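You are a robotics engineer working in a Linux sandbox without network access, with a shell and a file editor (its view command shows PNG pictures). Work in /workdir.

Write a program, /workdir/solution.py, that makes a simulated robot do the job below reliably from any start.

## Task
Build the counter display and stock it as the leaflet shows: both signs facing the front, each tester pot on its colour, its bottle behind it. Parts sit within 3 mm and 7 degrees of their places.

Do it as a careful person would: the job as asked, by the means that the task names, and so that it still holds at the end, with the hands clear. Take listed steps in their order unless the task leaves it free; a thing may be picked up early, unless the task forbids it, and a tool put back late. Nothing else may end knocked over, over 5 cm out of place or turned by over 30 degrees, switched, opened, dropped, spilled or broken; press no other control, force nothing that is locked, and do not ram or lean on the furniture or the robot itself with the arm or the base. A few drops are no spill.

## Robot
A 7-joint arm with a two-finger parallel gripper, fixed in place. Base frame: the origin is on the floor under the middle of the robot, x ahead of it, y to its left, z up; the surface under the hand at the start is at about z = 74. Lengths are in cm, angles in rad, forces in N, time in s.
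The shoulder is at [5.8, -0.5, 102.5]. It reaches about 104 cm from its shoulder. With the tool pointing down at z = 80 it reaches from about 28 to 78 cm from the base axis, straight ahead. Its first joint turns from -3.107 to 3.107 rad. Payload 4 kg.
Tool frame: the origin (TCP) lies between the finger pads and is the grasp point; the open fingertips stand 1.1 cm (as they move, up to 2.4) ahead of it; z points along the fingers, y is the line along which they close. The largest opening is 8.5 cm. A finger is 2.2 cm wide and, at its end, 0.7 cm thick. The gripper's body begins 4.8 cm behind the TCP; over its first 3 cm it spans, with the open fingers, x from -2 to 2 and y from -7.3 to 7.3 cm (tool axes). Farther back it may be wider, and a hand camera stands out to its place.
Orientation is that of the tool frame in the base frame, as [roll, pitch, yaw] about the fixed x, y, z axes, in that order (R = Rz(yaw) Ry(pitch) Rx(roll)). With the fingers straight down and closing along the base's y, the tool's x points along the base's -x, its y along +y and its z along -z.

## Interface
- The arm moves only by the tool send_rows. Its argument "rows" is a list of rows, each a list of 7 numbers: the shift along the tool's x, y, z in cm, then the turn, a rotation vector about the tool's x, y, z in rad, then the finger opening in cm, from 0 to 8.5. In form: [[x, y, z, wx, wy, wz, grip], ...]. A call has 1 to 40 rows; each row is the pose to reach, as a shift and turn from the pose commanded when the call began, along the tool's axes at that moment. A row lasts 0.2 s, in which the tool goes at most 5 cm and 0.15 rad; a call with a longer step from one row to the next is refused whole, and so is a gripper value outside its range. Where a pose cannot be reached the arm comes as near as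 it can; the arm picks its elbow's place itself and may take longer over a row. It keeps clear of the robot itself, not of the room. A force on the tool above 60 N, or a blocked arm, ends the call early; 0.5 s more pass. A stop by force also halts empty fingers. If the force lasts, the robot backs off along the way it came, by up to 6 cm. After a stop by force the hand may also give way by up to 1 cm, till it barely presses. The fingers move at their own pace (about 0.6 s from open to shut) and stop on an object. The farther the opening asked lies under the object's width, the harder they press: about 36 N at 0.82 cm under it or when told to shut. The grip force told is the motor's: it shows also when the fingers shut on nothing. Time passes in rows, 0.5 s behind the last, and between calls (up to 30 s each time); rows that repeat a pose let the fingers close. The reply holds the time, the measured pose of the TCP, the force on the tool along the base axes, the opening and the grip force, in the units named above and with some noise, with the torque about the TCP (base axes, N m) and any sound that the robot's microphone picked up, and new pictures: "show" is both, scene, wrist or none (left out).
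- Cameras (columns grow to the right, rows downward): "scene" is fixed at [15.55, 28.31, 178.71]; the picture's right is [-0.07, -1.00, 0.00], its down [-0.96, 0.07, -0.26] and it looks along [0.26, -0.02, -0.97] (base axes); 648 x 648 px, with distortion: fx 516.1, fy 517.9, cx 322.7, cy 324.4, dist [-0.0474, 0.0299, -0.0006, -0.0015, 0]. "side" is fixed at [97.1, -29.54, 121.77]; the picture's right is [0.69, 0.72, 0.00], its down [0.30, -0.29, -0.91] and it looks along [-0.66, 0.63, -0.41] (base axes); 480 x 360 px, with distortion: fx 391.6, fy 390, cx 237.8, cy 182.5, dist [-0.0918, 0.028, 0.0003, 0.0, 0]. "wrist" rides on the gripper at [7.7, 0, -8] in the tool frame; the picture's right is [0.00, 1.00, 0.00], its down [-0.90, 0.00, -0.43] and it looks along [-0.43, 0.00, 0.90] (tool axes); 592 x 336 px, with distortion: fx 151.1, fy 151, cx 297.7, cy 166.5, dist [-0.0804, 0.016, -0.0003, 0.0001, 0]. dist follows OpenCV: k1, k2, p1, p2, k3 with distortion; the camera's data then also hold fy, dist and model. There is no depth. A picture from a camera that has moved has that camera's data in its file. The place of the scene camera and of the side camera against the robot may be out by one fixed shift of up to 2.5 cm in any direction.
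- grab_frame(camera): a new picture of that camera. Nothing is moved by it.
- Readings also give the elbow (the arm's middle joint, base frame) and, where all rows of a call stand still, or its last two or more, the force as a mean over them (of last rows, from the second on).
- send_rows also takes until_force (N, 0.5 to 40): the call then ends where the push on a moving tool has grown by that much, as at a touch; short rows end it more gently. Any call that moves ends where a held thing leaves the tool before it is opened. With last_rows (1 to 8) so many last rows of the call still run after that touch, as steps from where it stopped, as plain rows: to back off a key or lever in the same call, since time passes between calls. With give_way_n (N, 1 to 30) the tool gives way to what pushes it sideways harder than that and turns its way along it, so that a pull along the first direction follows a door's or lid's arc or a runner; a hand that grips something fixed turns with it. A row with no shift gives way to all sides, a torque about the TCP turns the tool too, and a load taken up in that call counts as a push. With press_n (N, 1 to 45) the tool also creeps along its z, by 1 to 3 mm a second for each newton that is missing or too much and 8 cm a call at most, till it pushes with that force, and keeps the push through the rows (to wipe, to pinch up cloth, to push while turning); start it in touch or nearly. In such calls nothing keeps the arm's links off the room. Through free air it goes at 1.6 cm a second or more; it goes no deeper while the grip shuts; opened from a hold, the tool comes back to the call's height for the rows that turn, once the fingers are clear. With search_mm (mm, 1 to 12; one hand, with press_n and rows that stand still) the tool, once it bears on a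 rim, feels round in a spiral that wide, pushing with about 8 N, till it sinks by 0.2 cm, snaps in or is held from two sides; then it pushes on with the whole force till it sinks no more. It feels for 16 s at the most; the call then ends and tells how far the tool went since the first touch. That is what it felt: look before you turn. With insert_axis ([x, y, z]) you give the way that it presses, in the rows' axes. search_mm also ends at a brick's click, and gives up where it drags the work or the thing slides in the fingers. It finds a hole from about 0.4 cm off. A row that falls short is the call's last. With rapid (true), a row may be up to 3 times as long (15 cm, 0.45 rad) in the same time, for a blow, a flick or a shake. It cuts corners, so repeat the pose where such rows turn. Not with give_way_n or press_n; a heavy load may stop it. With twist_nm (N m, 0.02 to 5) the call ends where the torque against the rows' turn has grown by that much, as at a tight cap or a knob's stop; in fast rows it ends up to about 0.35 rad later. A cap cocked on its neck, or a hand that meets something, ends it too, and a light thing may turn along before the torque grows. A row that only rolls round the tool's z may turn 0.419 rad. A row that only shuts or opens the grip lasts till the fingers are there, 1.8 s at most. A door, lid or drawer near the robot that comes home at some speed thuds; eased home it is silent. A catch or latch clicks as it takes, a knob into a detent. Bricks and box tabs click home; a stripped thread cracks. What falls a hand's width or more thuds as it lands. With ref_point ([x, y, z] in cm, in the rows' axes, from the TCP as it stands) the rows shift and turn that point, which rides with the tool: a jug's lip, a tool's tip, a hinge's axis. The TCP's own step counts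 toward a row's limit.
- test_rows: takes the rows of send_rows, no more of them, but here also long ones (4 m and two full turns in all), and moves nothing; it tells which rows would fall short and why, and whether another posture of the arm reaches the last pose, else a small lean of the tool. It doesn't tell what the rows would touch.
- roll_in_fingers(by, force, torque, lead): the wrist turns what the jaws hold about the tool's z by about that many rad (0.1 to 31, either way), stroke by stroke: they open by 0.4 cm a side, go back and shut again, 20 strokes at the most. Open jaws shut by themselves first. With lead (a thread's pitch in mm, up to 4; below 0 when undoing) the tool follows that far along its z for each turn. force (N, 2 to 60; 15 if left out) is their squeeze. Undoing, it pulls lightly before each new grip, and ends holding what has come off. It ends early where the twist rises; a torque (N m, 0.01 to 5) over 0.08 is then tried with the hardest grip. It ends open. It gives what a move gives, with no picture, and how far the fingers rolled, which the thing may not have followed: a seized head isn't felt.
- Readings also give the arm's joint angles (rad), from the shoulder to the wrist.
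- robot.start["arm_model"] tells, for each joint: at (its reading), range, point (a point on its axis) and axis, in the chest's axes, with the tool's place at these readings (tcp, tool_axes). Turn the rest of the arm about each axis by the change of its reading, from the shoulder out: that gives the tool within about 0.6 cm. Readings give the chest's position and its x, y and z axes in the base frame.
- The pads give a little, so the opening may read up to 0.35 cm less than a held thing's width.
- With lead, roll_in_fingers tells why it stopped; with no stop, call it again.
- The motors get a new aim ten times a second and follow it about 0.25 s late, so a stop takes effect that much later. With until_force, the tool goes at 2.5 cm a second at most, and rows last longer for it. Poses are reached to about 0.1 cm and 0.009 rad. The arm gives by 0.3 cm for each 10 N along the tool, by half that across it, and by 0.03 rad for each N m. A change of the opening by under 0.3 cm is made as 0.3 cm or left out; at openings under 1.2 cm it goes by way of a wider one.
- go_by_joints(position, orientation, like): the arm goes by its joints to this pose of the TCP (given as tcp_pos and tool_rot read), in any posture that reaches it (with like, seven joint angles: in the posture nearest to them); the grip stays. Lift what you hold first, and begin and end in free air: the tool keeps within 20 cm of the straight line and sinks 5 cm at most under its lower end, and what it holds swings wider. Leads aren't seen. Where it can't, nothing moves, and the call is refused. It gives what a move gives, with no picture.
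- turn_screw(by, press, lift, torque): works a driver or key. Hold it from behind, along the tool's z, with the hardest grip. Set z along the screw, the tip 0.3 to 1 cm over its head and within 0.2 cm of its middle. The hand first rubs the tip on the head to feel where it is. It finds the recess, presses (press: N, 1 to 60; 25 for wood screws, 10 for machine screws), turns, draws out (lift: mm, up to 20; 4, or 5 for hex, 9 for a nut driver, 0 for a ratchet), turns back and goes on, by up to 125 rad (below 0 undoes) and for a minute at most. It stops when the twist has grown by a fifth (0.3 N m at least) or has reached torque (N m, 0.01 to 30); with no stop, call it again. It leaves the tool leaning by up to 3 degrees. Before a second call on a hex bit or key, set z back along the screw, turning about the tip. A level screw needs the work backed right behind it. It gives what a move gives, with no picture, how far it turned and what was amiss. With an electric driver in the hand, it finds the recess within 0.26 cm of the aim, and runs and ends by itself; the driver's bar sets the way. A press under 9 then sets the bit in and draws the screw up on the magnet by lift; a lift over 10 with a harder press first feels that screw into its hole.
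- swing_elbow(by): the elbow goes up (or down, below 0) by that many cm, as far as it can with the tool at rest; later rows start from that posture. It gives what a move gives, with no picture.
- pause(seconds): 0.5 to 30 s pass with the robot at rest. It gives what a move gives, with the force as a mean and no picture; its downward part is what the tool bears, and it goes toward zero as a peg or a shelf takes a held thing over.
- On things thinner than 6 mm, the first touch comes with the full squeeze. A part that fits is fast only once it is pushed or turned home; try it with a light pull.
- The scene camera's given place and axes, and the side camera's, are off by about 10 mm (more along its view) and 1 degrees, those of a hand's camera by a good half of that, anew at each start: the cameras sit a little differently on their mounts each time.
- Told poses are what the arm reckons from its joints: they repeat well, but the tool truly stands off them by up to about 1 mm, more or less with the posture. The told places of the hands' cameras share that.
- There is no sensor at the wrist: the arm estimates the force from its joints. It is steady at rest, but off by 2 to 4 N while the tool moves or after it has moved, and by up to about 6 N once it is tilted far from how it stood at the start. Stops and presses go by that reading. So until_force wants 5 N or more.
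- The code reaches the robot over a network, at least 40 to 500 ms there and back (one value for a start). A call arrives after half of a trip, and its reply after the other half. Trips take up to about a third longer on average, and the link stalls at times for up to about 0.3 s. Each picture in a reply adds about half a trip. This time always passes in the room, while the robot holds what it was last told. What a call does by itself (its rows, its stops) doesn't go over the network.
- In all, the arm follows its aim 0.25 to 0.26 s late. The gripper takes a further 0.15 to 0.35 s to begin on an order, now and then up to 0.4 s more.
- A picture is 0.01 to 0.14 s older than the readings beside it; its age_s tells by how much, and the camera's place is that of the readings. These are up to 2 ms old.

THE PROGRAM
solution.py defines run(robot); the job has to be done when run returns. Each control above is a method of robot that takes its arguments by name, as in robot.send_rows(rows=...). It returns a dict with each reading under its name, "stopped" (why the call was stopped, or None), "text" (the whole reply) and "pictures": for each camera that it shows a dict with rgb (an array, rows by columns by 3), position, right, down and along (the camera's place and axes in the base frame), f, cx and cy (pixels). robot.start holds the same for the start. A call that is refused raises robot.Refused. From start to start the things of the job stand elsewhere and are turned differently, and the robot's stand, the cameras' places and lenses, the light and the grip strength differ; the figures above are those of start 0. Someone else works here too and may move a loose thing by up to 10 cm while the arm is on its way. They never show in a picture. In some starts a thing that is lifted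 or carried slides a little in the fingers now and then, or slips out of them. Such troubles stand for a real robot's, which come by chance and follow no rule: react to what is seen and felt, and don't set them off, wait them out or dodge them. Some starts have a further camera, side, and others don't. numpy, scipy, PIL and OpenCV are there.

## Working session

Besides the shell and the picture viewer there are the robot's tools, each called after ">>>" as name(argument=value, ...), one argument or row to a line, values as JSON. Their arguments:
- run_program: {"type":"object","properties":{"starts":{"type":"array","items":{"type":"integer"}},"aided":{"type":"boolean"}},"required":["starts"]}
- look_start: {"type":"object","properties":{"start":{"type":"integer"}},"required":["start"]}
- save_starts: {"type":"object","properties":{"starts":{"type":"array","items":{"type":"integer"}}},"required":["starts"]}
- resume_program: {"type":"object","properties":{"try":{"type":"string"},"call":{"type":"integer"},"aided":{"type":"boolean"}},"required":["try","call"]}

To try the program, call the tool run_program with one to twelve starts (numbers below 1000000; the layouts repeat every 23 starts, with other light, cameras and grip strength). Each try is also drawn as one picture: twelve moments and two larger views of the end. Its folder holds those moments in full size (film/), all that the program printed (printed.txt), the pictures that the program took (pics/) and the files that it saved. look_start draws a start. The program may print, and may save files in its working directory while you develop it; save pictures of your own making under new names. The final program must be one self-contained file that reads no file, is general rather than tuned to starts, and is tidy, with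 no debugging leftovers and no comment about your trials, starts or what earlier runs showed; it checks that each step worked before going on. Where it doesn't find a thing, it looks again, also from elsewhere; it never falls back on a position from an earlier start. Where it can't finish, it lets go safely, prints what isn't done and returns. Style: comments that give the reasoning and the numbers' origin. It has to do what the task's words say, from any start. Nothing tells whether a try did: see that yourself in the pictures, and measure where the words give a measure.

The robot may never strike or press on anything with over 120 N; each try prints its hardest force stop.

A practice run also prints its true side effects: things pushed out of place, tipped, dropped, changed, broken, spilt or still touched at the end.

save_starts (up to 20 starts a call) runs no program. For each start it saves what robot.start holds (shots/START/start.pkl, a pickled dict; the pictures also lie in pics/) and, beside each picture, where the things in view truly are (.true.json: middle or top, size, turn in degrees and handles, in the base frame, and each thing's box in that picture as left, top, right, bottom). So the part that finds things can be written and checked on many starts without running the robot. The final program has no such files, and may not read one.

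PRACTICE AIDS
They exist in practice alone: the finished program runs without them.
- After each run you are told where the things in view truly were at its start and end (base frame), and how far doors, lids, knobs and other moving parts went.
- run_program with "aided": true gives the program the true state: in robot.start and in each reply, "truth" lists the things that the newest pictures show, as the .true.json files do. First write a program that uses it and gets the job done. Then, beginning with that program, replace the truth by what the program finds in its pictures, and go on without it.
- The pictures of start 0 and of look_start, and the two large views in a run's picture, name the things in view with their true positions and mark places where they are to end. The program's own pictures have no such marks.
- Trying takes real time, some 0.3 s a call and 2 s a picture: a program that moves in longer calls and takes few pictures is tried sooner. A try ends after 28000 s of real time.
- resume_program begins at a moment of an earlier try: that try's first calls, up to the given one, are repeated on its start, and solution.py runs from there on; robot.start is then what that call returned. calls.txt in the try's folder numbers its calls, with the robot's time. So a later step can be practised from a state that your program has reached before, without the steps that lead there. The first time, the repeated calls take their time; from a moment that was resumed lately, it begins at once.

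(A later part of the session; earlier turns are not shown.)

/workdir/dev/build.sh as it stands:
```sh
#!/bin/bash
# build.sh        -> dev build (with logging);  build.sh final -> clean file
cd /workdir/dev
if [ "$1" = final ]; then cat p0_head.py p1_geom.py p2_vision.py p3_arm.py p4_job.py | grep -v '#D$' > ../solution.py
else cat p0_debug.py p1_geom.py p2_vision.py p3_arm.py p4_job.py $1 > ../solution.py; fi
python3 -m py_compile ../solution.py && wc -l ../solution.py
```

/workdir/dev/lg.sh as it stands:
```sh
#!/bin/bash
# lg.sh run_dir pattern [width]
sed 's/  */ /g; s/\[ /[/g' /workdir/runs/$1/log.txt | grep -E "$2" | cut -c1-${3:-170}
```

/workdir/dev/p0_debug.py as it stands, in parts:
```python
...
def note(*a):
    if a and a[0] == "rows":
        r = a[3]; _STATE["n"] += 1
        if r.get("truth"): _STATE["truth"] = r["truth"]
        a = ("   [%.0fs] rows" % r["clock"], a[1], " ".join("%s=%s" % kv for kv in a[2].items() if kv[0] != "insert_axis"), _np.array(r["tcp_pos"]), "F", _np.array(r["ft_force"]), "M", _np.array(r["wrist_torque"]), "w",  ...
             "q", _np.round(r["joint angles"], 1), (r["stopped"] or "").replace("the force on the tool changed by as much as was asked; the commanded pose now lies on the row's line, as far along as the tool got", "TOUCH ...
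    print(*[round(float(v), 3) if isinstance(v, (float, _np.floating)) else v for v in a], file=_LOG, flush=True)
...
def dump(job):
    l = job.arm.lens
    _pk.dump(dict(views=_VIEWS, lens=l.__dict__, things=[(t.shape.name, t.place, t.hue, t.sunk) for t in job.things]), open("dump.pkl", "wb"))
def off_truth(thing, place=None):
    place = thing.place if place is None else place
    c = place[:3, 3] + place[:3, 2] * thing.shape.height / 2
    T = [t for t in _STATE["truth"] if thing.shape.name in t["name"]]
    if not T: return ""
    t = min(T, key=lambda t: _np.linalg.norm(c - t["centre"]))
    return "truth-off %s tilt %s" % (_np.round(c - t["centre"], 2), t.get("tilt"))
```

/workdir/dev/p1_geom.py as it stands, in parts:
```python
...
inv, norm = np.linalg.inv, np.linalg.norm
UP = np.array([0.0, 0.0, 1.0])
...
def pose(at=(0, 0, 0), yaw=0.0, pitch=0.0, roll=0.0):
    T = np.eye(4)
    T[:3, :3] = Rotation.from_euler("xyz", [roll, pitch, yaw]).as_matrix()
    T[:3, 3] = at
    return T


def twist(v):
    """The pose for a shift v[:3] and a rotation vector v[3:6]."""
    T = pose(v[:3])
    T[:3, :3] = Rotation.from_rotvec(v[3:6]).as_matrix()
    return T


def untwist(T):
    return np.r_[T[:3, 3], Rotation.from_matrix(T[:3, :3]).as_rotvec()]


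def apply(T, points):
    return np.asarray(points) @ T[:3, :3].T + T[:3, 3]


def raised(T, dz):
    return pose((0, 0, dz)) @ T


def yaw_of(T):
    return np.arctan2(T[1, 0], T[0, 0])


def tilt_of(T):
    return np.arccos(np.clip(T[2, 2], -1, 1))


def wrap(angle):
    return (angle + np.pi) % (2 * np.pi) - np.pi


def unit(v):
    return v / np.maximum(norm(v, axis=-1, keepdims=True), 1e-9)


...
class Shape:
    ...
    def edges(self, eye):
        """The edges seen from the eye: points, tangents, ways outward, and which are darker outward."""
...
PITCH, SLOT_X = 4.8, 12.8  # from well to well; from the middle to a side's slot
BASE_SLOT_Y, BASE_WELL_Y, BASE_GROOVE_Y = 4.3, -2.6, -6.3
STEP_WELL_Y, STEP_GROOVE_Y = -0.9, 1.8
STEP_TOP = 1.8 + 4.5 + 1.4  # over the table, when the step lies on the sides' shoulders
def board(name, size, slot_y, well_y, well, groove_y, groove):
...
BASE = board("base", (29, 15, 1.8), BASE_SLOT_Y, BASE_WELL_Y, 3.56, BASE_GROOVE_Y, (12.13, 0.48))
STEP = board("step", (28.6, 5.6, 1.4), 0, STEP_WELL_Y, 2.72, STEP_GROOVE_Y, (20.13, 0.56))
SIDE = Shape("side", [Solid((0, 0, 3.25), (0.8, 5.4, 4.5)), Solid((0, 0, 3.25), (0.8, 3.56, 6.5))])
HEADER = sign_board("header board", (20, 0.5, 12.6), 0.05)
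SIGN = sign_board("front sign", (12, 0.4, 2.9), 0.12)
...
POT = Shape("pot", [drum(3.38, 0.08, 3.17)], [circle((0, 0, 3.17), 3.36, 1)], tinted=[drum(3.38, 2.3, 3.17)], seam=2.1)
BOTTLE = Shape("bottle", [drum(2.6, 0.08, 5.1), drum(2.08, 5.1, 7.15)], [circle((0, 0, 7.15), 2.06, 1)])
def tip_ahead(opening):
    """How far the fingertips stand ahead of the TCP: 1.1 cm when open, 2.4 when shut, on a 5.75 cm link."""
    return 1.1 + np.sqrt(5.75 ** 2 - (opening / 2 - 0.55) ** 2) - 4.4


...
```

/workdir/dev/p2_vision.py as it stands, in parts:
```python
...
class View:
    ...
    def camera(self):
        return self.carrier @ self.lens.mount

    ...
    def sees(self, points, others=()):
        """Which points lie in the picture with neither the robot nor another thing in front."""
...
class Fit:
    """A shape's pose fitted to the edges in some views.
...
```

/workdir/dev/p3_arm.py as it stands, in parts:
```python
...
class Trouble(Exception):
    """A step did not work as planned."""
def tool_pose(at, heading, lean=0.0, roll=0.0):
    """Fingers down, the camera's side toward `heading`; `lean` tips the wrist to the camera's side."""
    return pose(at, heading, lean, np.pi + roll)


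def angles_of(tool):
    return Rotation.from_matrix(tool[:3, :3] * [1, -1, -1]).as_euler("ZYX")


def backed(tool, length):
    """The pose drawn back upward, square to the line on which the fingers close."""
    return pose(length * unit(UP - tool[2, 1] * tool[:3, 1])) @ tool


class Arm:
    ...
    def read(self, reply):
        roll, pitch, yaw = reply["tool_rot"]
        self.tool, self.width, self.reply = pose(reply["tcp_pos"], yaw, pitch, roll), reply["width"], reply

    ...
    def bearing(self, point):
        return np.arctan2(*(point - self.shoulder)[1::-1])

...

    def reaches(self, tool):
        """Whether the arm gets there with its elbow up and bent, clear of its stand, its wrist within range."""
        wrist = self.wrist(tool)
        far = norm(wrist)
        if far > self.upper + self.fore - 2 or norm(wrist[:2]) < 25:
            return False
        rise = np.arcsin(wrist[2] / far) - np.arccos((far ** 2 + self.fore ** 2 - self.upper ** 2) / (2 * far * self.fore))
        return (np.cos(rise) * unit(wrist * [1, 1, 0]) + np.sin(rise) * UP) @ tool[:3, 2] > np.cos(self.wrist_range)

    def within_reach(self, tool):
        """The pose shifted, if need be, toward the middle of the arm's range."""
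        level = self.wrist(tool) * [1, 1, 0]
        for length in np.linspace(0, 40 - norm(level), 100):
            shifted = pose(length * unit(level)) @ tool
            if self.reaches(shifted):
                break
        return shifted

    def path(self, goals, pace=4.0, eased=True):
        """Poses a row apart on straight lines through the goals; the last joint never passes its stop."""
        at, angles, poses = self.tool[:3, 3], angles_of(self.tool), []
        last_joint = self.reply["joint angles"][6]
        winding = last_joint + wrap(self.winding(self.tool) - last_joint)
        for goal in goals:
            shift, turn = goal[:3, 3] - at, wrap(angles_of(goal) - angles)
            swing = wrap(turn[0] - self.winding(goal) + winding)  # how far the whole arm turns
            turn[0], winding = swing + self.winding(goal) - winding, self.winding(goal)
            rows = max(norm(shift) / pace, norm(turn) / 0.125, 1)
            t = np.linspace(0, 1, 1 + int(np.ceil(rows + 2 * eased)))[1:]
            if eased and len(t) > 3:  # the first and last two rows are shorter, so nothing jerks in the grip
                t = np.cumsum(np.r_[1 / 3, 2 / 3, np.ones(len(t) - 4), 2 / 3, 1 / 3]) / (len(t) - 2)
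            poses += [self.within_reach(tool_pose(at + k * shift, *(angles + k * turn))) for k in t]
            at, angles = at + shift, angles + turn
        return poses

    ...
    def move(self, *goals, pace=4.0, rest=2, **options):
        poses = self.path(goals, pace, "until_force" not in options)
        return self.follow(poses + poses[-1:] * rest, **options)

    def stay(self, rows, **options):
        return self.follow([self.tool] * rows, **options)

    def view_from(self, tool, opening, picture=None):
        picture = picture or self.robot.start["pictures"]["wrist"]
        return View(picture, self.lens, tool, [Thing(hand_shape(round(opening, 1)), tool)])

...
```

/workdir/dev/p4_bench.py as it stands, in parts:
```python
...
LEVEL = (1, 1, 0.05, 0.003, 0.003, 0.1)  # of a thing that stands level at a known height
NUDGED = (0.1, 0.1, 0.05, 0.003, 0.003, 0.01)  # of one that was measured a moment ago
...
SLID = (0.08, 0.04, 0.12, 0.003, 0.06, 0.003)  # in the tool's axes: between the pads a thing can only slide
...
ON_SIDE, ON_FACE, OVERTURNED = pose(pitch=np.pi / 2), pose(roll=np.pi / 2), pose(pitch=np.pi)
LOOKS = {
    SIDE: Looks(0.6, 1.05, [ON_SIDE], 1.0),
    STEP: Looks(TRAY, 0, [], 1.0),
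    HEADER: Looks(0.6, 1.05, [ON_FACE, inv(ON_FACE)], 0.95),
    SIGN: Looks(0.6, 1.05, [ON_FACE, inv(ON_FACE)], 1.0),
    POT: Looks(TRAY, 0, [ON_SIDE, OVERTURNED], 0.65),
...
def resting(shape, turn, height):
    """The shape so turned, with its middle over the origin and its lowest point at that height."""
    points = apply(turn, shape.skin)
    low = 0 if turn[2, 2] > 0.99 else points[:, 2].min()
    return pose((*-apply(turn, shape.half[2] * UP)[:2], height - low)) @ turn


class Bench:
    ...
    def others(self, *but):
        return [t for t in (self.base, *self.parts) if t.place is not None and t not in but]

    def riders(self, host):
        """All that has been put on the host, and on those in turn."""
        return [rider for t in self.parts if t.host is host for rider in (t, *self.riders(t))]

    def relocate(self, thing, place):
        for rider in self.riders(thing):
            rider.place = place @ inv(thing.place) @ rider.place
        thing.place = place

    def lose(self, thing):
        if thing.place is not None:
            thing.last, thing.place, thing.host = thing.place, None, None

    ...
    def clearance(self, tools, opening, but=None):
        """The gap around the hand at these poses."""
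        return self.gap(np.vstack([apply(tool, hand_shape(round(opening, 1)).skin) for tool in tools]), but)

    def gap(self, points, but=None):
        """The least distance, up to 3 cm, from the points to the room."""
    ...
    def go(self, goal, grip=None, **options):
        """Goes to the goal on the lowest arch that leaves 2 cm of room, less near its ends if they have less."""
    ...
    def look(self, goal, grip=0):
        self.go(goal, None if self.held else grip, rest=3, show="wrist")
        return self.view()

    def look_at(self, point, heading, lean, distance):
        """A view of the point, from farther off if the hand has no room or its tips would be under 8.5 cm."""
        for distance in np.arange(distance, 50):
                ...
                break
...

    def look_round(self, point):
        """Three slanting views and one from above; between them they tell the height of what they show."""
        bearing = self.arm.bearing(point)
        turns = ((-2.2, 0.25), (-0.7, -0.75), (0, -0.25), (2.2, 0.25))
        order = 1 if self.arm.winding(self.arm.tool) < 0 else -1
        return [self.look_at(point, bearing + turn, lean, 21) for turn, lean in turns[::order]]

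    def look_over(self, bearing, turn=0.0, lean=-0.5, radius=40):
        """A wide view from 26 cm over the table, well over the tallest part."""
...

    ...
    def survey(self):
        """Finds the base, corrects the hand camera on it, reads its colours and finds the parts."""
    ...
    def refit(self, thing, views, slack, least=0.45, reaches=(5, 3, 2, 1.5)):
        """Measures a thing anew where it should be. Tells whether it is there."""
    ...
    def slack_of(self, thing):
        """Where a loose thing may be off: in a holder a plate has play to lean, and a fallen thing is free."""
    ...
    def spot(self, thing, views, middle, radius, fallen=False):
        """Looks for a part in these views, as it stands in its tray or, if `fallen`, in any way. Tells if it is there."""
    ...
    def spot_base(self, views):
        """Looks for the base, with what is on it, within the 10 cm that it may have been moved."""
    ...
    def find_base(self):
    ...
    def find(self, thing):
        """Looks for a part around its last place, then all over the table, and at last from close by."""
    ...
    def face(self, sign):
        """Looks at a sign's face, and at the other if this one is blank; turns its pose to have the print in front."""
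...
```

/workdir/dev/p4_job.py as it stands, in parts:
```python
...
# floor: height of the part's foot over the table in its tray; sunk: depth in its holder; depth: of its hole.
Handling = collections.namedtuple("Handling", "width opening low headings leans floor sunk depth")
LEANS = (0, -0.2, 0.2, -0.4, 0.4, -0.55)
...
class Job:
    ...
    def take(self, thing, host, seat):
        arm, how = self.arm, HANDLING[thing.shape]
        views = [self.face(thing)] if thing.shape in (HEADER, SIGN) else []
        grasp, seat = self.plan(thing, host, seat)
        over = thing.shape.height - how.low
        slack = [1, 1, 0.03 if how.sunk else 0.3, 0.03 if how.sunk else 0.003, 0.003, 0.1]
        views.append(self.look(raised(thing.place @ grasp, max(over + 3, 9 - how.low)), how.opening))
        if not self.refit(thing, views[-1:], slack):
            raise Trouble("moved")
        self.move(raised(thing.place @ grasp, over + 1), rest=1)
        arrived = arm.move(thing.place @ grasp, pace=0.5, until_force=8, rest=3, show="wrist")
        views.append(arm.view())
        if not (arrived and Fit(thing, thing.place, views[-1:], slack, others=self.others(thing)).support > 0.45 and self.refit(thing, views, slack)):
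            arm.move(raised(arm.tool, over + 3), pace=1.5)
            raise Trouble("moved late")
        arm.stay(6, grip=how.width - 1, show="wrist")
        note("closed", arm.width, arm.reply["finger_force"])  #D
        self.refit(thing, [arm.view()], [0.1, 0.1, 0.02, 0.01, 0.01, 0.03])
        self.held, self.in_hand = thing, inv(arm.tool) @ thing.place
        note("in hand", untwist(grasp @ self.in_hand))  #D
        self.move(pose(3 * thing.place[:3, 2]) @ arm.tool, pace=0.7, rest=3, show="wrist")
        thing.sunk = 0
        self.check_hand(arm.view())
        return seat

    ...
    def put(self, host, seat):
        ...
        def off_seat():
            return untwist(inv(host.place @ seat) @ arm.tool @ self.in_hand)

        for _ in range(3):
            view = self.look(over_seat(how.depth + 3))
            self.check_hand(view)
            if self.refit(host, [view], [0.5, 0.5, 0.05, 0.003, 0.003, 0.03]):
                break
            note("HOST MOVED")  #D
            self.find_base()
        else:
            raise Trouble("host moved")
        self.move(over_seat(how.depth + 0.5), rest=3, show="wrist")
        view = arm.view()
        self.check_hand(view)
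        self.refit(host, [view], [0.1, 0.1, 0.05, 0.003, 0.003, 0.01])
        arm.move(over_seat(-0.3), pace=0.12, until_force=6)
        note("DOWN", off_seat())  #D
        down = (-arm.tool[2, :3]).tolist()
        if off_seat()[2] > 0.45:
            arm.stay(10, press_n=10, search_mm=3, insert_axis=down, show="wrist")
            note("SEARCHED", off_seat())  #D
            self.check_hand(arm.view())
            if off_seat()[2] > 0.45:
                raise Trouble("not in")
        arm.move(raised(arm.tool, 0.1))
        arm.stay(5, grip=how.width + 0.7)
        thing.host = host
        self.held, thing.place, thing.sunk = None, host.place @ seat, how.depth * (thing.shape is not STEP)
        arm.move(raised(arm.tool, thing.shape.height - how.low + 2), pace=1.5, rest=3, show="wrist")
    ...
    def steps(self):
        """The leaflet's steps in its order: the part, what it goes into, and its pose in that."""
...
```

```bash
cd /workdir/dev && rm p4_job.py && python3 - <<'E'
s=open('p3_arm.py').read()
a=s.index('    def reaches(self'); b=s.index('    def path(self')
s=s[:a]+'''    def reaches(self, tool):
        """Whether the arm gets there with its elbow up and bent, and its wrist bent inward and within range."""
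        wrist = self.wrist(tool)
        far, outward = norm(wrist), unit(wrist * [1, 1, 0])
        if far > self.upper + self.fore - 2 or norm(wrist[:2]) < 24:
            return False
        rise = np.arcsin(wrist[2] / far) - np.arccos((far ** 2 + self.fore ** 2 - self.upper ** 2) / (2 * far * self.fore))
        forearm, under = np.cos(rise) * outward + np.sin(rise) * UP, np.sin(rise) * outward - np.cos(rise) * UP
        return forearm @ tool[:3, 2] > np.cos(self.wrist_range) and under @ tool[:3, 2] > 0.1

    def within_reach(self, tool):
        """The pose shifted, if need be, toward the middle of the arm's range."""
        level = self.wrist(tool) * [1, 1, 0]
        for length in np.linspace(0, 52 - norm(level), 80):
            shifted = pose(length * unit(level)) @ tool
            if self.reaches(shifted):
                break
        return shifted

'''+s[b:]
s=s.replace('''            swing = wrap(turn[0] - self.winding(goal) + winding)  # how far the whole arm turns
            turn[0], winding = swing + self.winding(goal) - winding, self.winding(goal)
''','''            spin = self.winding(goal) - winding
            spin = wrap(spin) if abs(wrap(spin)) < 0.3 else spin  # no full turn for a small correction
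            turn[0], winding = spin + wrap(turn[0] - spin), winding + spin
''')
open('p3_arm.py','w').write(s)
s=open('p4_bench.py').read()
s=s.replace("((-2.2, 0.25), (-0.7, -0.75), (0, -0.25), (2.2, 0.25))","((-2.1, 0.25), (-0.7, -0.25), (0.2, 0.25), (2.1, 0.25))")
open('p4_bench.py','w').write(s)
s=open('build.sh').read().replace('p4_job.py','p4_bench.py p5_job.py'); open('build.sh','w').write(s)
s=open('p0_debug.py').read().replace('for t in job.things]','for t in job.parts]'); open('p0_debug.py','w').write(s)
E
cat > p5_job.py <<'E'


# ---------------------------------------------------------------- the job

PINCH = 0.8  # from the fingertips to the point of the pads that is aimed at the part
PLAY = 0.7  # how much wider than a part the fingers open to let go of it

# width: between the fingers; opening: on the way in; low: height of the fingertips on the upright part;
# headings and leans: of the tool on the part; turns: those that leave the part as it was; depth: of its hole.
Handling = collections.namedtuple("Handling", "width opening low headings leans turns depth")
SLIGHT = (0, -0.2, 0.2, -0.4, 0.4, -0.55, 0.55)
# A lying part is taken at about 45 degrees to stand it up, or squarely to turn it; an overturned one from its foot.
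STEEP = (*SLIGHT, -0.7, 0.7, -0.85, 0.85, -1.0, 1.0, -np.pi / 2, np.pi / 2, -2.35, 2.35)
SPINS = [pose(yaw=k * np.pi / 12) for k in range(24)]
FLIPS = [pose((0, 0, SIDE.height * k), yaw, np.pi * k) for k in (0, 1) for yaw in (0, np.pi)]
HANDLING = {
    # By its edges: across its faces the hand would be too wide to pass the header board behind it.
    SIDE: Handling(5.4, 6.4, 3.3, [0], STEEP[:-2], FLIPS, 1.0),
    STEP: Handling(5.6, 7.0, 0.25, [0, np.pi], SLIGHT, [np.eye(4)], 1.0),
    HEADER: Handling(0.5, 2.6, 9.5, [0, np.pi], SLIGHT, [np.eye(4)], 1.0),
    SIGN: Handling(0.4, 2.2, 1.35, [0, np.pi], SLIGHT, [np.eye(4)], 0.8),
    POT: Handling(3.4, 4.7, 1.4, [0], STEEP, SPINS, 0.8),
    # By its cap, which keeps the hand above the header board.
    BOTTLE: Handling(2.1, 3.8, 5.3, [0], STEEP[:-2], SPINS, 0.8),
}
Plan = collections.namedtuple("Plan", "cost start grasp goal")


def grasp_on(shape, heading, lean):
    """The tool's pose in the part's frame. A leaning finger's corner, 1.1 cm aside, stays as high as a level tip."""
    how = HANDLING[shape]
    pinch = how.low + PINCH * np.cos(lean) + 1.1 * abs(np.sin(lean))
    return tool_pose(pinch * UP, heading, lean) @ pose((0, 0, PINCH - tip_ahead(how.width)))


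def fingertips(tool, opening):
    return apply(tool, [(x, s * (opening / 2 + y), tip_ahead(opening)) for x in (-1.1, 1.1) for s in (-1, 1) for y in (0, 0.7)])


class Job(Bench):
    """The leaflet's steps, each with its checks and its ways back from trouble."""

    def __init__(self, robot):
        super().__init__(robot)
        base, step = self.base, self.step

        def row(things, host, xs, y):
            return [(t, host, pose((x, y, host.shape.height - HANDLING[t.shape].depth))) for t, x in zip(things, xs)]

        wells = PITCH * np.arange(-2, 3)
        # In the leaflet's order: the part, what it goes into, and its pose in that.
        self.steps = (row(self.sides, base, (-SLOT_X, SLOT_X), BASE_SLOT_Y)
                      + [(step, base, pose((0, BASE_SLOT_Y, STEP_TOP - STEP.height)))]
                      + row([self.header], step, [0], STEP_GROOVE_Y) + row(self.bottles, step, wells, STEP_WELL_Y)
                      + row(self.pots, base, wells, BASE_WELL_Y) + row([self.sign], base, [0], BASE_GROOVE_Y))
        self.gripped = None

    # ------------------------------------------------------------ choosing a grasp

    def cost(self, tool, opening, thing, seen, lift):
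        """What speaks against this pose of the hand at the thing: little room, a poor view of `seen`, a wound wrist."""
        arm = self.arm
        winding = abs(arm.winding(tool))
        if tool[2, 2] > -0.5 or abs(tool[2, 1]) > 0.45 or winding > 2.9 or not (arm.reaches(tool) and arm.reaches(backed(tool, lift))):
            return np.inf
        gaps = np.array([self.clearance([backed(tool, length)], opening, thing) for length in (0, 1.5, 4, 8)])
        if gaps.min() < 0.05:
            return np.inf
        hidden = 0
        if seen:
            view = arm.view_from(backed(tool, 3), opening)
            points = apply(seen.place, seen.shape.edges(apply(inv(seen.place), view.camera[:3, 3]))[0])
            points = points[norm((points - tool[:3, 3])[:, :2], axis=1) < 9]
            hidden = 1 - view.sees(points, self.others(seen, thing)).sum() / max(len(points), 1)
        return np.mean(0.5 / gaps) + 2 * hidden + max(winding - 2.3, 0) + 3 * abs(tool[2, 1])

    def best_turn(self, thing, goal, grasp, host):
        """The cost of putting the part there with this grasp, and the goal turned to suit the hand."""
        how = HANDLING[thing.shape]
        return min(((self.cost(goal @ turn @ grasp, how.width + PLAY, thing, host, 4), goal @ turn) for turn in how.turns),
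                   key=lambda option: option[0])

    def off_floor(self, thing, tool):
        """The tool drawn back till its tips clear what the thing lies on, or None if the pads would then miss it."""
        how = HANDLING[thing.shape]
        floor, pinch = apply(thing.place, thing.shape.skin)[:, 2].min(), apply(tool, (tip_ahead(how.width) - PINCH) * UP)[2]
        while tool[2, 2] < -0.5 and fingertips(tool, how.width)[:, 2].min() < pinch - 0.1:
            tips = fingertips(tool, how.width)
            if tips[:, 2].min() > floor + 0.1 and self.gap(tips, thing) > 0.1:
                return tool
            tool = backed(tool, 0.05)
        return None

    def plan(self, thing, goal, host=None):
        """The best way to carry the part to the goal in one grasp, or None."""
        how, best = HANDLING[thing.shape], Plan(np.inf, None, None, None)
        if thing.shape.is_round and tilt_of(thing.place) > 0.05:  # spun so that one of its turns has a level y
            thing.place = thing.place @ pose(yaw=np.arctan2(thing.place[2, 1], thing.place[2, 0]))
        for lean, heading in itertools.product(how.leans, how.headings):
            if abs(lean) + 0.4 > best.cost:
                continue
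            tools = [(thing.place @ turn, self.off_floor(thing, thing.place @ turn @ grasp_on(thing.shape, heading, lean)))
                     for turn in how.turns]
            takes = [Plan(self.cost(tool, how.opening, thing, thing, 7), start, inv(start) @ tool, None)
                     for start, tool in tools if tool is not None]
            take = min(takes, key=lambda plan: plan.cost, default=best)
            if take.cost + abs(lean) < best.cost:
                cost, turned = self.best_turn(thing, goal, take.grasp, host)
                best = min(best, take._replace(cost=take.cost + cost + abs(lean), goal=turned), key=lambda plan: plan.cost)
        if best.cost < np.inf:  #D
            note("plan", thing.shape.name, best.cost, "lean", angles_of(best.grasp)[1], "wind", self.arm.winding(best.start @ best.grasp), self.arm.winding(best.goal @ best.grasp))  #D
        return best if best.cost < np.inf else None

    def spare(self):
        """A pose on a flat, free spot: where the step lay in its tray or, till that is taken, on the base."""
        if self.step.home is not None:
            return pose(self.step.home[:3, 3], yaw_of(self.step.home))
        return self.base.place @ pose((0, 3.3, BASE.height))

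    def stages(self, thing):
        """Poses on the spare spot from which a part is easily taken: upright, or lying across the arm's reach."""
        spare = self.spare()
        across = [pose(spare[:3, 3], self.arm.bearing(spare[:3, 3]) + turn) for turn in (1.4, -1.4)]
        upright = [spare] if thing.shape.is_round else []
        return upright + [place @ resting(thing.shape, ON_SIDE, 0) for place in across if ON_SIDE in LOOKS[thing.shape].rests[:1]]

    # ------------------------------------------------------------ taking

    def fetch(self, thing, host, seat):
        """Takes the part; one that no grasp gets into its seat is first set down handier. Gives the seat, turned."""
        for _ in range(3):
            views = [self.face(thing)] if thing.shape in (HEADER, SIGN) else []
            plan = self.plan(thing, host.place @ seat, host)
            if plan:
                self.take(thing, plan, views)
                return inv(host.place) @ plan.goal
            plan = next(filter(None, (self.plan(thing, goal) for goal in self.stages(thing))), None)
            if not plan:
                break
            note("STAGE", np.degrees(tilt_of(plan.goal)))  #D
            self.take(thing, plan, views)
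            self.set_down(plan.goal)
            self.withdraw(thing)
        raise Trouble("no grasp suits it")

    def over(self, thing, tool):
        """How far the hand has to draw back for its tips to be level with the thing's top."""
        return apply(thing.place, thing.shape.skin)[:, 2].max() - fingertips(tool, HANDLING[thing.shape].width)[:, 2].min()

    def take(self, thing, plan, views):
        arm, how, grasp = self.arm, HANDLING[thing.shape], plan.grasp
        thing.place = plan.start
        over, slack = self.over(thing, thing.place @ grasp), self.slack_of(thing)
        # From above a bottle's height: what stands around may have been moved since it was last seen.
        hover = max(over + 3, self.table + 10.5 - (thing.place @ grasp)[2, 3])
        views.append(self.look(backed(thing.place @ grasp, hover), how.opening))
        if not self.refit(thing, views[-1:], slack):
            raise Trouble("it is not where it was")
        self.move(backed(thing.place @ grasp, over + 1), rest=1)
        arrived = arm.move(thing.place @ grasp, pace=0.5, until_force=8, rest=3, show="wrist")
        views.append(self.view())
        if not arrived and norm((thing.place @ grasp - arm.tool)[:3, 3]) > 0.4:
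            raise Trouble("the fingers met something")
        if not arrived:
            self.move(backed(arm.tool, 0.25))
        if not (self.refit(thing, views[-1:], slack, 0.3) and self.refit(thing, views, slack, 0.4)):
            raise Trouble("it is not between the fingers")
        self.grip(thing, grasp)

    def grip(self, thing, grasp):
        """Shuts the fingers on the thing, measures how it sits in them and lifts it."""
        arm, how = self.arm, HANDLING[thing.shape]
        if abs(apply(inv(arm.tool), (thing.place @ grasp)[:3, 3])[0]) > 0.3:
            self.move(thing.place @ grasp, pace=0.3)
        arm.stay(6, grip=how.width - 1, show="wrist")
        view = self.view()
        note("closed", arm.width, arm.reply["finger_force"])  #D
        if abs(arm.width - how.width) > 0.3:
            raise Trouble("the fingers missed it")
        # The pads centre and square it; only where it sits along them is left to measure.
        self.gripped = self.in_hand = twist(untwist(inv(arm.tool) @ thing.place @ grasp) * [1, 0, 1, 0, 1, 0]) @ inv(grasp)
        if thing.home is None:
            thing.home = arm.tool @ self.in_hand
        self.held = thing
        self.move(backed(arm.tool, 2.5), pace=0.7, rest=0)
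        thing.sunk, thing.host = 0, None

    def holds(self):
        return self.held and self.arm.width > HANDLING[self.held.shape].width - 0.25

    def check_hand(self, view):
        """Makes sure that the part is still held, and measures how far it has slid since it was gripped."""
        arm, thing = self.arm, self.held
        if not self.holds():
            raise Trouble("it slipped out")
        pinch = arm.tool @ pose((tip_ahead(arm.width) - PINCH) * UP)
        fit = Fit(thing, arm.tool @ self.gripped, [view], SLID, (6, 4, 3, 2, 1.5), self.others(thing), pinch)
        note("HAND", thing.shape.name, fit.support, fit.expected, untwist(inv(arm.tool) @ fit.place @ inv(self.gripped)), off_truth(thing, fit.place), "w", arm.width)  #D
        if fit.support > 0.5:
            thing.place, self.in_hand = fit.place, inv(arm.tool) @ fit.place

    # ------------------------------------------------------------ putting

    def sees_host(self, host, view):
        """Measures the display in this view. The step's edges are faint against the base, so either will do."""
        base = self.refit(self.base, [view], (0.5, 0.5, 0.05, 0.003, 0.003, 0.03), 0.62)
        return host is self.step and self.refit(host, [view], NUDGED if base else LEVEL, 0.55) or base

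    def put(self, host, seat):
        arm, thing = self.arm, self.held
        how = HANDLING[thing.shape]

        def over_seat(height):
            return raised(host.place @ seat, height) @ inv(self.in_hand)

        def height():
            return (arm.tool @ self.in_hand - host.place @ seat)[2, 3]

        for _ in range(3):
            view = self.look(over_seat(how.depth + 3))
            self.check_hand(view)
            if self.sees_host(host, view):
                break
            note("HOST MOVED")  #D
            before = self.base.place
            self.find_base()
            if norm((self.base.place - before)[:3, 3]) < 0.5:
                self.go(over_seat(how.depth + 3))
                break
            cost, goal = self.best_turn(thing, host.place @ seat, inv(self.in_hand), host)
            if cost == np.inf:
                self.put_aside()
                raise Trouble("the base was moved out of this grasp's reach")
            seat = inv(host.place) @ goal
        self.move(over_seat(how.depth + 0.9), rest=3, show="wrist")
        view = self.view()
        self.check_hand(view)
        self.refit(host, [view], NUDGED, 0.5)
        # The holes have half a millimetre of play: most parts go straight in, the others are felt in.
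        arm.move(over_seat(how.depth + 0.3), over_seat(-0.3), pace=0.12, until_force=6)
        note("DOWN", height(), untwist(inv(host.place @ seat) @ arm.tool @ self.in_hand)[:2])  #D
        if self.holds() and 0.35 < height() < how.depth + 0.6:
            arm.stay(10, press_n=10, search_mm=4, insert_axis=(-arm.tool[2, :3]).tolist())
            note("SEARCHED", height(), untwist(inv(host.place @ seat) @ arm.tool @ self.in_hand)[:2])  #D
        if not self.holds() or height() > 0.35:
            raise Trouble("it did not go in")
        self.release(host.place @ seat)
        thing.host, thing.sunk = host, how.depth * (thing is not self.step)
        view = self.withdraw(thing)
        self.sees_host(host, view)
        # The header board may lean by 4 degrees in its groove.
        if not self.refit(thing, [view], (0.1, 0.1, 0.05, 0.04 if thing is self.header else 0.01, 0.01, 0.01), 0.35, (9, 5, 3, 2, 1.5)):
            raise Trouble("it is not to be seen in its place")

    def release(self, place):
        """Eases the touch and opens the fingers just clear of the part."""
        self.arm.move(raised(self.arm.tool, 0.1))
        self.arm.stay(5, grip=HANDLING[self.held.shape].width + PLAY)
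        self.held.place, self.held = place, None

    def withdraw(self, thing):
        self.move(backed(self.arm.tool, self.over(thing, self.arm.tool) + 2), pace=1.5, rest=3, show="wrist")
        return self.view()

    def set_down(self, place):
        self.go(raised(place, 4) @ inv(self.in_hand))
        self.check_hand(self.view())
        self.arm.move(raised(place, -1.5) @ inv(self.in_hand), pace=0.2, until_force=6)
        self.release(place)

    def put_aside(self):
        """Lets go of the held part where it came from or, if the hand has no room there, on the spare spot."""
        thing = self.held
        options = (self.best_turn(thing, goal, inv(self.in_hand), None) for goal in (thing.home, *self.stages(thing)))
        self.set_down(next((goal for cost, goal in options if cost < np.inf), thing.home))
        self.withdraw(thing)

    def settle(self):
        """Stands a part that has slid on the spare spot, where it rights itself, and grips it anew."""
        thing, grasp = self.held, self.grasp
        options = [self.best_turn(thing, self.spare() @ pose(yaw=k * np.pi / 2), grasp, None) for k in range(4)]
        cost, place = min(options, key=lambda option: option[0])
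        if cost < np.inf:
            note("SETTLE")  #D
            self.set_down(place)
            view = self.view()
            fits = [Fit(thing, pose(shift * self.arm.tool[:3, 0] * [1, 1, 0]) @ place, [view], (0.5, 0.5, 0.03, 0.01, 0.01, 0.01),
                        (8, 5, 3, 2, 1.5), self.others(thing)) for shift in (-1, 0, 1)]
            thing.place = max(fits, key=lambda fit: fit.support).place
            self.move(thing.place @ grasp, pace=0.3)
            self.grip(thing, grasp)

    # ------------------------------------------------------------ the base

    def make_room(self):
        """Draws the base nearer if the arm would not reach one of the seats that are still open."""
        step = self.base.place @ self.steps[2][2]
        tools = [raised((step if host is self.step else self.base.place) @ seat @ grasp_on(thing.shape, 0, 0), 4)
                 for thing, host, seat in self.steps if thing.host is None]
        for length in np.arange(0, 14, 0.25):
            if all(self.arm.reaches(pose(-length * self.away) @ tool) for tool in tools):
                return length and self.draw_base(length + 0.25)

    def draw_base(self, length):
        """Draws the base toward the robot, along the trays, with the shut fingers in an empty well."""
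        arm = self.arm
        note("DRAW", length)  #D
        wells = [apply(self.base.place, (k * PITCH, BASE_WELL_Y, BASE.height - 0.55)) for k in (0, -1, 1)]
        tools = [pose(well) @ spin @ tool_pose(tip_ahead(0) * UP, 0) for well in wells for spin in SPINS]
        costs = [self.cost(tool, 0, self.base, self.base, 5) + k // len(SPINS) for k, tool in enumerate(tools)]
        if min(costs) == np.inf:
            return
        in_base = inv(self.base.place) @ tools[np.argmin(costs)]
        if not self.sees_host(self.base, self.look(raised(self.base.place @ in_base, 5))):
            self.find_base()
            raise Trouble("the base is not where it was")
        tool = self.base.place @ in_base
        self.move(raised(tool, 1.5))
        if arm.move(tool, pace=0.3, until_force=8):
            # The fingers have about 0.6 cm of play in the well.
            arm.move(pose(-(length + 0.6) * self.away) @ tool, pace=0.3, until_force=25)
            arm.move(pose(0.4 * self.away) @ arm.tool)
        self.move(raised(arm.tool, 5), pace=1.5)
        self.relocate(self.base, pose((arm.tool - tool)[:3, 3] * [1, 1, 0]) @ self.base.place)
        self.find_base()

    # ------------------------------------------------------------ step by step

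    def is_seated(self, thing, host, seat):
        """A part in its hole cannot be a millimetre aside; one that is not stands 0.8 cm higher, or elsewhere."""
        off = inv(host.place @ seat) @ thing.place
        return norm(off[:2, 3]) < 0.4 and abs(off[2, 3]) < 0.4 and tilt_of(off) < 0.1 and (thing is not self.step or off[0, 0] > 0)

    def recover(self, thing):
        """Gets the hand free after trouble. A part that is not held any more has to be looked for."""
        arm = self.arm
        if self.holds():
            self.move(raised(arm.tool, 3), pace=1)
            return
        if self.held:
            thing.place, self.held = arm.tool @ self.in_hand, None
        elif arm.grip < arm.width - 0.2:
            arm.stay(5, grip=arm.width + PLAY)
        self.lose(thing)
        if arm.tool[2, 3] < self.table + 22:
            self.move(arm.within_reach(raised(arm.tool, 8)), pace=1.5)

    def fit_in(self, thing, host, seat):
        """Gets one part into its seat. Gives what kept it from that, or None."""
        trouble, turned, misses = None, seat, 0
        for _ in range(7):
            try:
                if trouble:
                    self.recover(thing)
                if self.held:
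                    misses += 1
                    if misses % 2 == 0:
                        self.settle()
                else:
                    if thing.place is None:
                        self.find(thing)
                    if self.is_seated(thing, host, seat):
                        thing.host = host
                        return None
                    self.make_room()
                    turned = self.fetch(thing, host, seat)
                self.put(host, turned)
                return None
            except Trouble as error:
                trouble = error
                note("TROUBLE", thing.shape.name, str(trouble)[:70], self.arm.tool[:3, 3], off_truth(thing, self.arm.tool))  #D
        try:
            self.recover(thing)
            if self.held:
                self.put_aside()
        except Trouble:
            self.held = None
        if thing.place is None:
            thing.place = thing.last
        return trouble

    def inspect(self):
        """Looks the display over from its front. Gives the parts that are not to be seen in their seats."""
        front, middle = yaw_of(self.base.place) - np.pi / 2, apply(self.base.place, (0, 0, 6))
        views = [self.look_at(middle, front + turn, 0.35, 22) for turn in (-0.6, 0.6)]
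        self.spot_base(views)
        amiss = []
        for thing, host, seat in self.steps:
            if thing.host:
                fit = Fit(thing, host.place @ seat, views, (0.1, 0.1, 0.05, 0.05, 0.01, 0.01), (7, 4, 2, 1.5), self.others(thing))
                note("INSPECT", thing.shape.name, fit.support, fit.expected, np.degrees(tilt_of(fit.place)), off_truth(thing, fit.place))  #D
                if fit.expected > 40 and fit.support < 0.35 and not self.riders(thing):
                    amiss.append(thing)
                else:
                    thing.place = fit.place
        return amiss

    def right_header(self):
        """Stands the header board upright if it has tipped in its groove: leaning, its middle is 4 mm off."""
        header, how = self.header, HANDLING[HEADER]
        if header.host and tilt_of(header.place) > 0.025:
            note("RIGHT")  #D
            upright = self.step.place @ self.steps[3][2]
            tools = [upright @ grasp_on(HEADER, heading, lean) for lean in how.leans for heading in how.headings]
            tool = min(tools, key=lambda tool: self.cost(tool, 3.4, header, None, 5) - tool[2, 2] * -1)
            if self.sees_host(self.step, self.look(raised(tool, 5), 3.4)):
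                tool = self.step.place @ self.steps[3][2] @ inv(upright) @ tool
                if self.arm.move(tool, pace=0.5, until_force=8):
                    # In small stages, so that it is neither flung upright nor off again.
                    for opening in (2.6, 1.9, 1.2, 0, how.width + PLAY):
                        self.arm.stay(4, grip=opening)
                self.withdraw(header)

    def build(self):
        """Does the steps in their order. Gives what could not be done."""
        self.survey()
        undone = {}
        for _ in range(3):
            for thing, host, seat in self.steps:
                if thing.host or thing in undone:
                    continue
                note("=====", thing.shape.name)  #D
                needs = self.sides if thing is self.step else [self.step] if host is self.step else []
                trouble = self.fit_in(thing, host, seat) if all(t.host for t in needs) else "what it rests on is missing"
                if trouble:
                    undone[thing] = trouble
            amiss = self.inspect()
            if not amiss:
                break
            for thing in amiss:
                self.lose(thing)
        self.right_header()
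        return {thing: undone.get(thing, "it is not in its seat") for thing, _, _ in self.steps if not thing.host}


def run(robot):
    job = Job(robot)
    try:
        for thing, why in job.build().items():
            print(f"Not done: a {thing.shape.name} is not in its place; {why}.")
        job.look_over(job.arm.bearing(job.base.middle))
    except Trouble as trouble:
        print(f"Not done: the display is not finished or not checked; {trouble}.")
    finally:  #D
        dump(job)  #D
E
python3 - <<'E'
s=open('p5_job.py').read()
s=s.replace("if ON_SIDE in LOOKS[thing.shape].rests[:1]]","if thing.shape in (SIDE, POT, BOTTLE)]")
s=s.replace("        self.gripped = None\n","        self.grasp = self.gripped = None\n")
s=s.replace("        self.held = thing\n        self.move(backed","        self.held, self.grasp = thing, grasp\n        self.move(backed")
s=s.replace("- tool[2, 2] * -1)","+ 3 * tool[2, 2])")
s=s.replace('''        arm.stay(6, grip=how.width - 1, show="wrist")
        view = self.view()
''','''        arm.stay(6, grip=how.width - 1)
''')
open('p5_job.py','w').write(s)
E
./build.sh
```

```text
1463 ../solution.py
```

>>> run_program(
  starts=[3,8],
  aided=true,
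)

```text
start 3: the program ran to its end; ended at 1737 s after 369 calls; force stops 0; side effects: none; picture: runs/010_start3/film.png
truly, at the start (base frame, cm): display base middle [60.1, 35.7, 74.9], turned -52.0 degrees; display side middle [30.4, 53.7, 77.8], turned -45.0 degrees; display side middle [25.1, 48.4, 77.8], turned -45.0 degrees; display step middle [39.2, 50.6, 75.1], turned 45.0 degrees; header board middle [29.5, 60.3, 80.9], turned 45.0 degrees; front sign middle [38.5, 61.9, 76.0], turned 45.0 degrees; tester pot middle [68.0, 11.2, 76.0], turned -44.0 degrees; tester bottle middle [82.4, 14.6, 78.0], turned -44.0 degrees; tester pot middle [80.9, 24.6, 76.0], turned -44.0 degrees; tester bottle middle [69.4, 1.2, 78.0], turned -44.0 degrees; tester pot middle [63.7, 6.8, 76.0], turned -44.0 degrees; tester bottle middle [86.7, 19.0, 78.0], turned -44.0 degrees; tester pot middle [72.3, 15.7, 76.0], turned -44.0 degrees; tester bottle middle [73.7, 5.7, 78.0], turned -44.0 degrees; tester pot middle [76.6, 20.1, 76.0], turned -44.0 degrees; tester bottle middle [78.0, 10.1, 78.0], turned -44.0 degrees
truly, at the end (base frame, cm): display base middle [57.1, 33.0, 74.9], turned -52.0 degrees; display side middle [30.4, 53.7, 77.8], turned -45.0 degrees; display side middle [25.1, 48.4, 77.8], turned -45.0 degrees; display step middle [39.2, 50.6, 75.1], turned 45.0 degrees; header board middle [29.5, 60.3, 80.9], turned 45.0 degrees; front sign middle [38.5, 61.9, 76.0], turned 45.0 degrees; tester pot middle [49.2, 39.1, 76.6], turned -63.0 degrees; tester bottle middle [82.4, 14.6, 78.0], turned -44.0 degrees; tester pot middle [52.2, 35.2, 76.6], turned -123.0 degrees; tester bottle middle [69.4, 1.2, 78.0], turned -44.0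 degrees; tester pot middle [55.1, 31.4, 76.6], turned 133.0 degrees; tester bottle middle [86.7, 19.0, 78.0], turned -44.0 degrees; tester pot middle [58.0, 27.6, 76.6], turned 86.0 degrees; tester bottle middle [73.7, 5.7, 78.0], turned -44.0 degrees; tester pot middle [60.9, 23.8, 76.6], turned 84.0 degrees; tester bottle middle [78.0, 10.1, 78.0], turned -44.0 degrees
solution.py:1156: UserWarning: Gimbal lock detected. Setting third angle to zero since it is not possible to uniquely determine all angles.
  plan = next(filter(None, (self.plan(thing, goal) for goal in self.stages(thing))), None)
Not done: a side is not in its place; it is nowhere to be seen.
Not done: a side is not in its place; it is nowhere to be seen.
Not done: a step is not in its place; what it rests on is missing.
Not done: a header board is not in its place; what it rests on is missing.
Not done: a bottle is not in its place; what it rests on is missing.
Not done: a bottle is not in its place; what it rests on is missing.
Not done: a bottle is not in its place; what it rests on is missing.
Not done: a bottle is not in its place; what it rests on is missing.
Not done: a bottle is not in its place; what it rests on is missing.
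Not done: a front sign is not in its place; no grasp suits it.

start 8: the program ran to its end; ended at 997 s after 190 calls; force stops 0; side effects: none; picture: runs/010_start8/film.png
truly, at the start (base frame, cm): display base middle [44.0, 40.6, 74.9], turned -62.0 degrees; display side middle [15.9, 61.0, 77.8], turned -49.0 degrees; display side middle [10.3, 56.1, 77.8], turned -49.0 degrees; display step middle [24.5, 57.3, 75.1], turned 41.0 degrees; header board middle [15.4, 67.6, 80.9], turned 41.0 degrees; front sign middle [24.5, 68.6, 76.0], turned 41.0 degrees; tester pot middle [55.2, 18.3, 76.0], turned -45.0 degrees; tester bottle middle [69.6, 21.5, 78.0], turned -45.0 degrees; tester pot middle [70.8, 31.2, 76.0], turned -125.0 degrees; tester bottle middle [56.6, 8.2, 78.0], turned -45.0 degrees; tester pot middle [50.9, 13.8, 76.0], turned -45.0 degrees; tester bottle middle [74.0, 25.9, 78.0], turned -45.0 degrees; tester pot middle [59.6, 22.7, 76.0], turned -45.0 degrees; tester bottle middle [60.9, 12.6, 78.0], turned -45.0 degrees; tester pot middle [63.9, 27.1, 76.0], turned -45.0 degrees; tester bottle middle [65.3, 17.0, 78.0], turned -45.0 degrees
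truly, at the end (base frame, cm): display base middle [44.0, 40.6, 74.9], turned -62.0 degrees; display side middle [15.9, 61.0, 77.8], turned -49.0 degrees; display side middle [10.3, 56.1, 77.8], turned -49.0 degrees; display step middle [24.5, 57.3, 75.1], turned 41.0 degrees; header board middle [15.4, 67.6, 80.9], turned 41.0 degrees; front sign middle [24.5, 68.6, 76.0], turned 41.0 degrees; tester pot middle [37.2, 47.8, 76.6], turned -72.0 degrees; tester bottle middle [69.6, 21.5, 78.0], turned -45.0 degrees; tester pot middle [70.8, 31.2, 76.0], turned -125.0 degrees; tester bottle middle [56.6, 8.2, 78.0], turned -45.0 degrees; tester pot middle [41.7, 39.3, 76.6], turned 141.0 degrees; tester bottle middle [74.0, 25.9, 78.0], turned -45.0 degrees; tester pot middle [44.0, 35.2, 76.6], turned 77.0 degrees; tester bottle middle [60.9, 12.6, 78.0], turned -45.0 degrees; tester pot middle [46.3, 30.9, 76.6], turned -129.0 degrees; tester bottle middle [65.3, 17.0, 78.0], turned -45.0 degrees
Not done: a side is not in its place; it is nowhere to be seen.
Not done: a side is not in its place; it is nowhere to be seen.
Not done: a step is not in its place; what it rests on is missing.
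Not done: a header board is not in its place; what it rests on is missing.
Not done: a bottle is not in its place; what it rests on is missing.
Not done: a bottle is not in its place; what it rests on is missing.
Not done: a bottle is not in its place; what it rests on is missing.
Not done: a bottle is not in its place; what it rests on is missing.
Not done: a bottle is not in its place; what it rests on is missing.
Not done: a pot is not in its place; no grasp suits it.
Not done: a front sign is not in its place; no grasp suits it.
```

```bash
cd /workdir && dev/lg.sh 010_start8 "=====|TROUBLE|^spot|^agree|^cal|^stock|^plan|print|SEARCHED|DOWN" 190 | head -60
```

```text
cal [0.367 -0.478 -0.49 -0.007 -0.007 -0.004 -0.001 -0.007 0.188 0.101] truth-off [-0.06 -0.05 0.04] tilt 0
cal 6 [0.183 -0.75 -0.594 -0.009 -0.006 -0.002 0.004 -0.58 -0.42 0.23 ] truth-off [0.01 -0.05 -0.1 ] tilt 0
agree [0.847 0.926 0.941 0.954 0.96 0.978]
spot step 1.41 [(1.41, 0.94, 0), (0.85, 0.56, 0), (0.81, 0.54, 0), (0.71, 0.45, 0)] truth-off [0.06 -0.08 -0.09] tilt 0
spot header board 1.37 [(1.37, 0.78, 1), (0.67, 0.41, 1), (0.67, 0.35, 2), (0.63, 0.39, 0)] truth-off [-0.08 0.27 -0.1 ] tilt 3
spot front sign 1.41 [(1.41, 0.85, 1), (0.87, 0.6, 0), (0.73, 0.42, 0), (0.63, 0.39, 0)] truth-off [0.01 -0.06 0. ] tilt 0
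spot side 1.0 [(0.92, 0.68, 3), (0.92, 0.66, 4), (0.74, 0.53, 1), (0.73, 0.52, 2)] NONE
spot side 1.0 [(0.92, 0.68, 3), (0.92, 0.66, 4), (0.74, 0.53, 1), (0.73, 0.52, 2)] NONE
spot pot 1.19 [(1.19, 0.84, 0), (0.55, 0.32, 0), (0.52, 0.43, 0), (0.48, 0.38, 0)] truth-off [-0. -0.07 -0.08] tilt 0
spot pot 1.11 [(1.11, 0.8, 0), (0.64, 0.34, 0), (0.55, 0.4, 0), (0.54, 0.42, 0)] truth-off [-0.07 -0.05 -0.09] tilt 0
spot pot 0.99 [(0.99, 0.77, 0), (0.42, 0.3, 0), (0.41, 0.35, 0)] truth-off [-0.05 0.07 -0.08] tilt 0
spot pot 1.08 [(1.08, 0.59, 0), (0.6, 0.32, 0), (0.56, 0.41, 0), (0.53, 0.33, 0)] truth-off [-0.05 -0.11 -0.1 ] tilt 0
spot pot 0.93 [(0.93, 0.74, 0), (0.51, 0.33, 0), (0.16, 0.1, 0)] truth-off [-0.01 -0.05 -0.11] tilt 0
spot bottle 1.13 [(1.13, 0.84, 0), (0.48, 0.37, 0), (0.4, 0.33, 0), (0.36, 0.28, 0)] truth-off [-0.07 -0.1 -0.09] tilt 0
spot bottle 1.18 [(1.18, 0.83, 0), (0.51, 0.34, 0), (0.48, 0.38, 0), (0.47, 0.31, 0)] truth-off [-0.1 0. -0.07] tilt 0
spot bottle 0.89 [(0.89, 0.69, 0), (0.38, 0.32, 0)] truth-off [-0.13 -0.09 -0.11] tilt 0
spot bottle 1.11 [(1.11, 0.64, 0), (0.67, 0.49, 0), (0.44, 0.33, 0), (0.44, 0.33, 0)] truth-off [0. -0.04 -0.11] tilt 0
spot bottle 0.95 [(0.95, 0.71, 0), (0.31, 0.22, 0), (0.26, 0.21, 0)] truth-off [-0.11 0.02 -0.08] tilt 0
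===== side
spot side 1.0 [(0.87, 0.63, 3), (0.85, 0.63, 2), (0.84, 0.6, 3), (0.81, 0.54, 2)] NONE
TROUBLE side it is nowhere to be seen [28.61 46.57 99.86] truth-off [12.14 -14.12 18.88] tilt 0
spot side 1.0 [(0.87, 0.63, 2), (0.81, 0.54, 2), (0.79, 0.52, 1), (0.78, 0.68, 88)] NONE
TROUBLE side it is nowhere to be seen [28.63 46.54 99.83] truth-off [12.17 -14.16 18.84] tilt 0
spot side 1.0 [(0.8, 0.6, 11), (0.8, 0.52, 3), (0.77, 0.52, 10), (0.77, 0.52, 1)] NONE
TROUBLE side it is nowhere to be seen [28.58 46.5 99.82] truth-off [12.1 -14.19 18.84] tilt 0
spot side 1.0 [(0.93, 0.72, 4), (0.8, 0.55, 7), (0.78, 0.54, 31), (0.76, 0.5, 2)] NONE
TROUBLE side it is nowhere to be seen [28.57 46.48 99.87] truth-off [12.1 -14.23 18.88] tilt 0
spot side 1.0 [(0.82, 0.62, 2), (0.81, 0.58, 2), (0.78, 0.54, 2), (0.76, 0.46, 2)] NONE
TROUBLE side it is nowhere to be seen [28.6 46.52 99.94] truth-off [12.12 -14.16 18.96] tilt 0
spot side 1.0 [(0.91, 0.66, 2), (0.89, 0.65, 6), (0.85, 0.6, 1), (0.84, 0.61, 5)] NONE
TROUBLE side it is nowhere to be seen [28.53 46.55 99.79] truth-off [12.06 -14.14 18.81] tilt 0
spot side 1.0 [(0.86, 0.58, 2), (0.84, 0.62, 1), (0.83, 0.63, 2), (0.8, 0.58, 2)] NONE
TROUBLE side it is nowhere to be seen [28.56 46.59 99.83] truth-off [12.08 -14.11 18.85] tilt 0
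===== side
spot side 1.0 [(0.85, 0.63, 3), (0.85, 0.63, 1), (0.83, 0.6, 9), (0.83, 0.55, 1)] NONE
TROUBLE side it is nowhere to be seen [28.61 46.57 99.94] truth-off [12.14 -14.1 18.96] tilt 0
spot side 1.0 [(0.87, 0.63, 10), (0.84, 0.55, 2), (0.81, 0.58, 4), (0.79, 0.55, 6)] NONE
TROUBLE side it is nowhere to be seen [28.55 46.5 99.84] truth-off [12.08 -14.18 18.86] tilt 0
spot side 1.0 [(0.96, 0.85, 92), (0.94, 0.72, 5), (0.85, 0.57, 2), (0.81, 0.54, 2)] NONE
TROUBLE side it is nowhere to be seen [28.56 46.53 99.95] truth-off [12.1 -14.16 18.96] tilt 0
spot side 1.0 [(0.9, 0.61, 2), (0.86, 0.63, 5), (0.78, 0.58, 1), (0.78, 0.55, 6)] NONE
TROUBLE side it is nowhere to be seen [28.59 46.59 99.9 ] truth-off [12.11 -14.1 18.92] tilt 0
spot side 1.0 [(0.89, 0.61, 2), (0.81, 0.59, 3), (0.8, 0.54, 3), (0.79, 0.58, 11)] NONE
TROUBLE side it is nowhere to be seen [28.63 46.48 99.91] truth-off [12.16 -14.22 18.93] tilt 0
spot side 1.0 [(0.94, 0.73, 3), (0.86, 0.61, 8), (0.81, 0.51, 3), (0.8, 0.5, 2)] NONE
TROUBLE side it is nowhere to be seen [28.61 46.48 99.89] truth-off [12.14 -14.2 18.91] tilt 0
spot side 1.0 [(0.84, 0.57, 2), (0.8, 0.59, 2), (0.76, 0.52, 2), (0.76, 0.51, 1)] NONE
TROUBLE side it is nowhere to be seen [28.59 46.53 99.92] truth-off [12.13 -14.16 18.93] tilt 0
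===== step
===== header board
===== bottle
===== bottle
===== bottle
===== bottle
===== bottle
===== pot
plan pot 0.646 lean 0.0 wind -0.116 -1.295
DOWN 0.018 [0.028 0.017]
===== pot
TROUBLE pot no grasp suits it [37.17 47.76 82.42] truth-off [-0.01 -0.04 4.24] tilt 0
```

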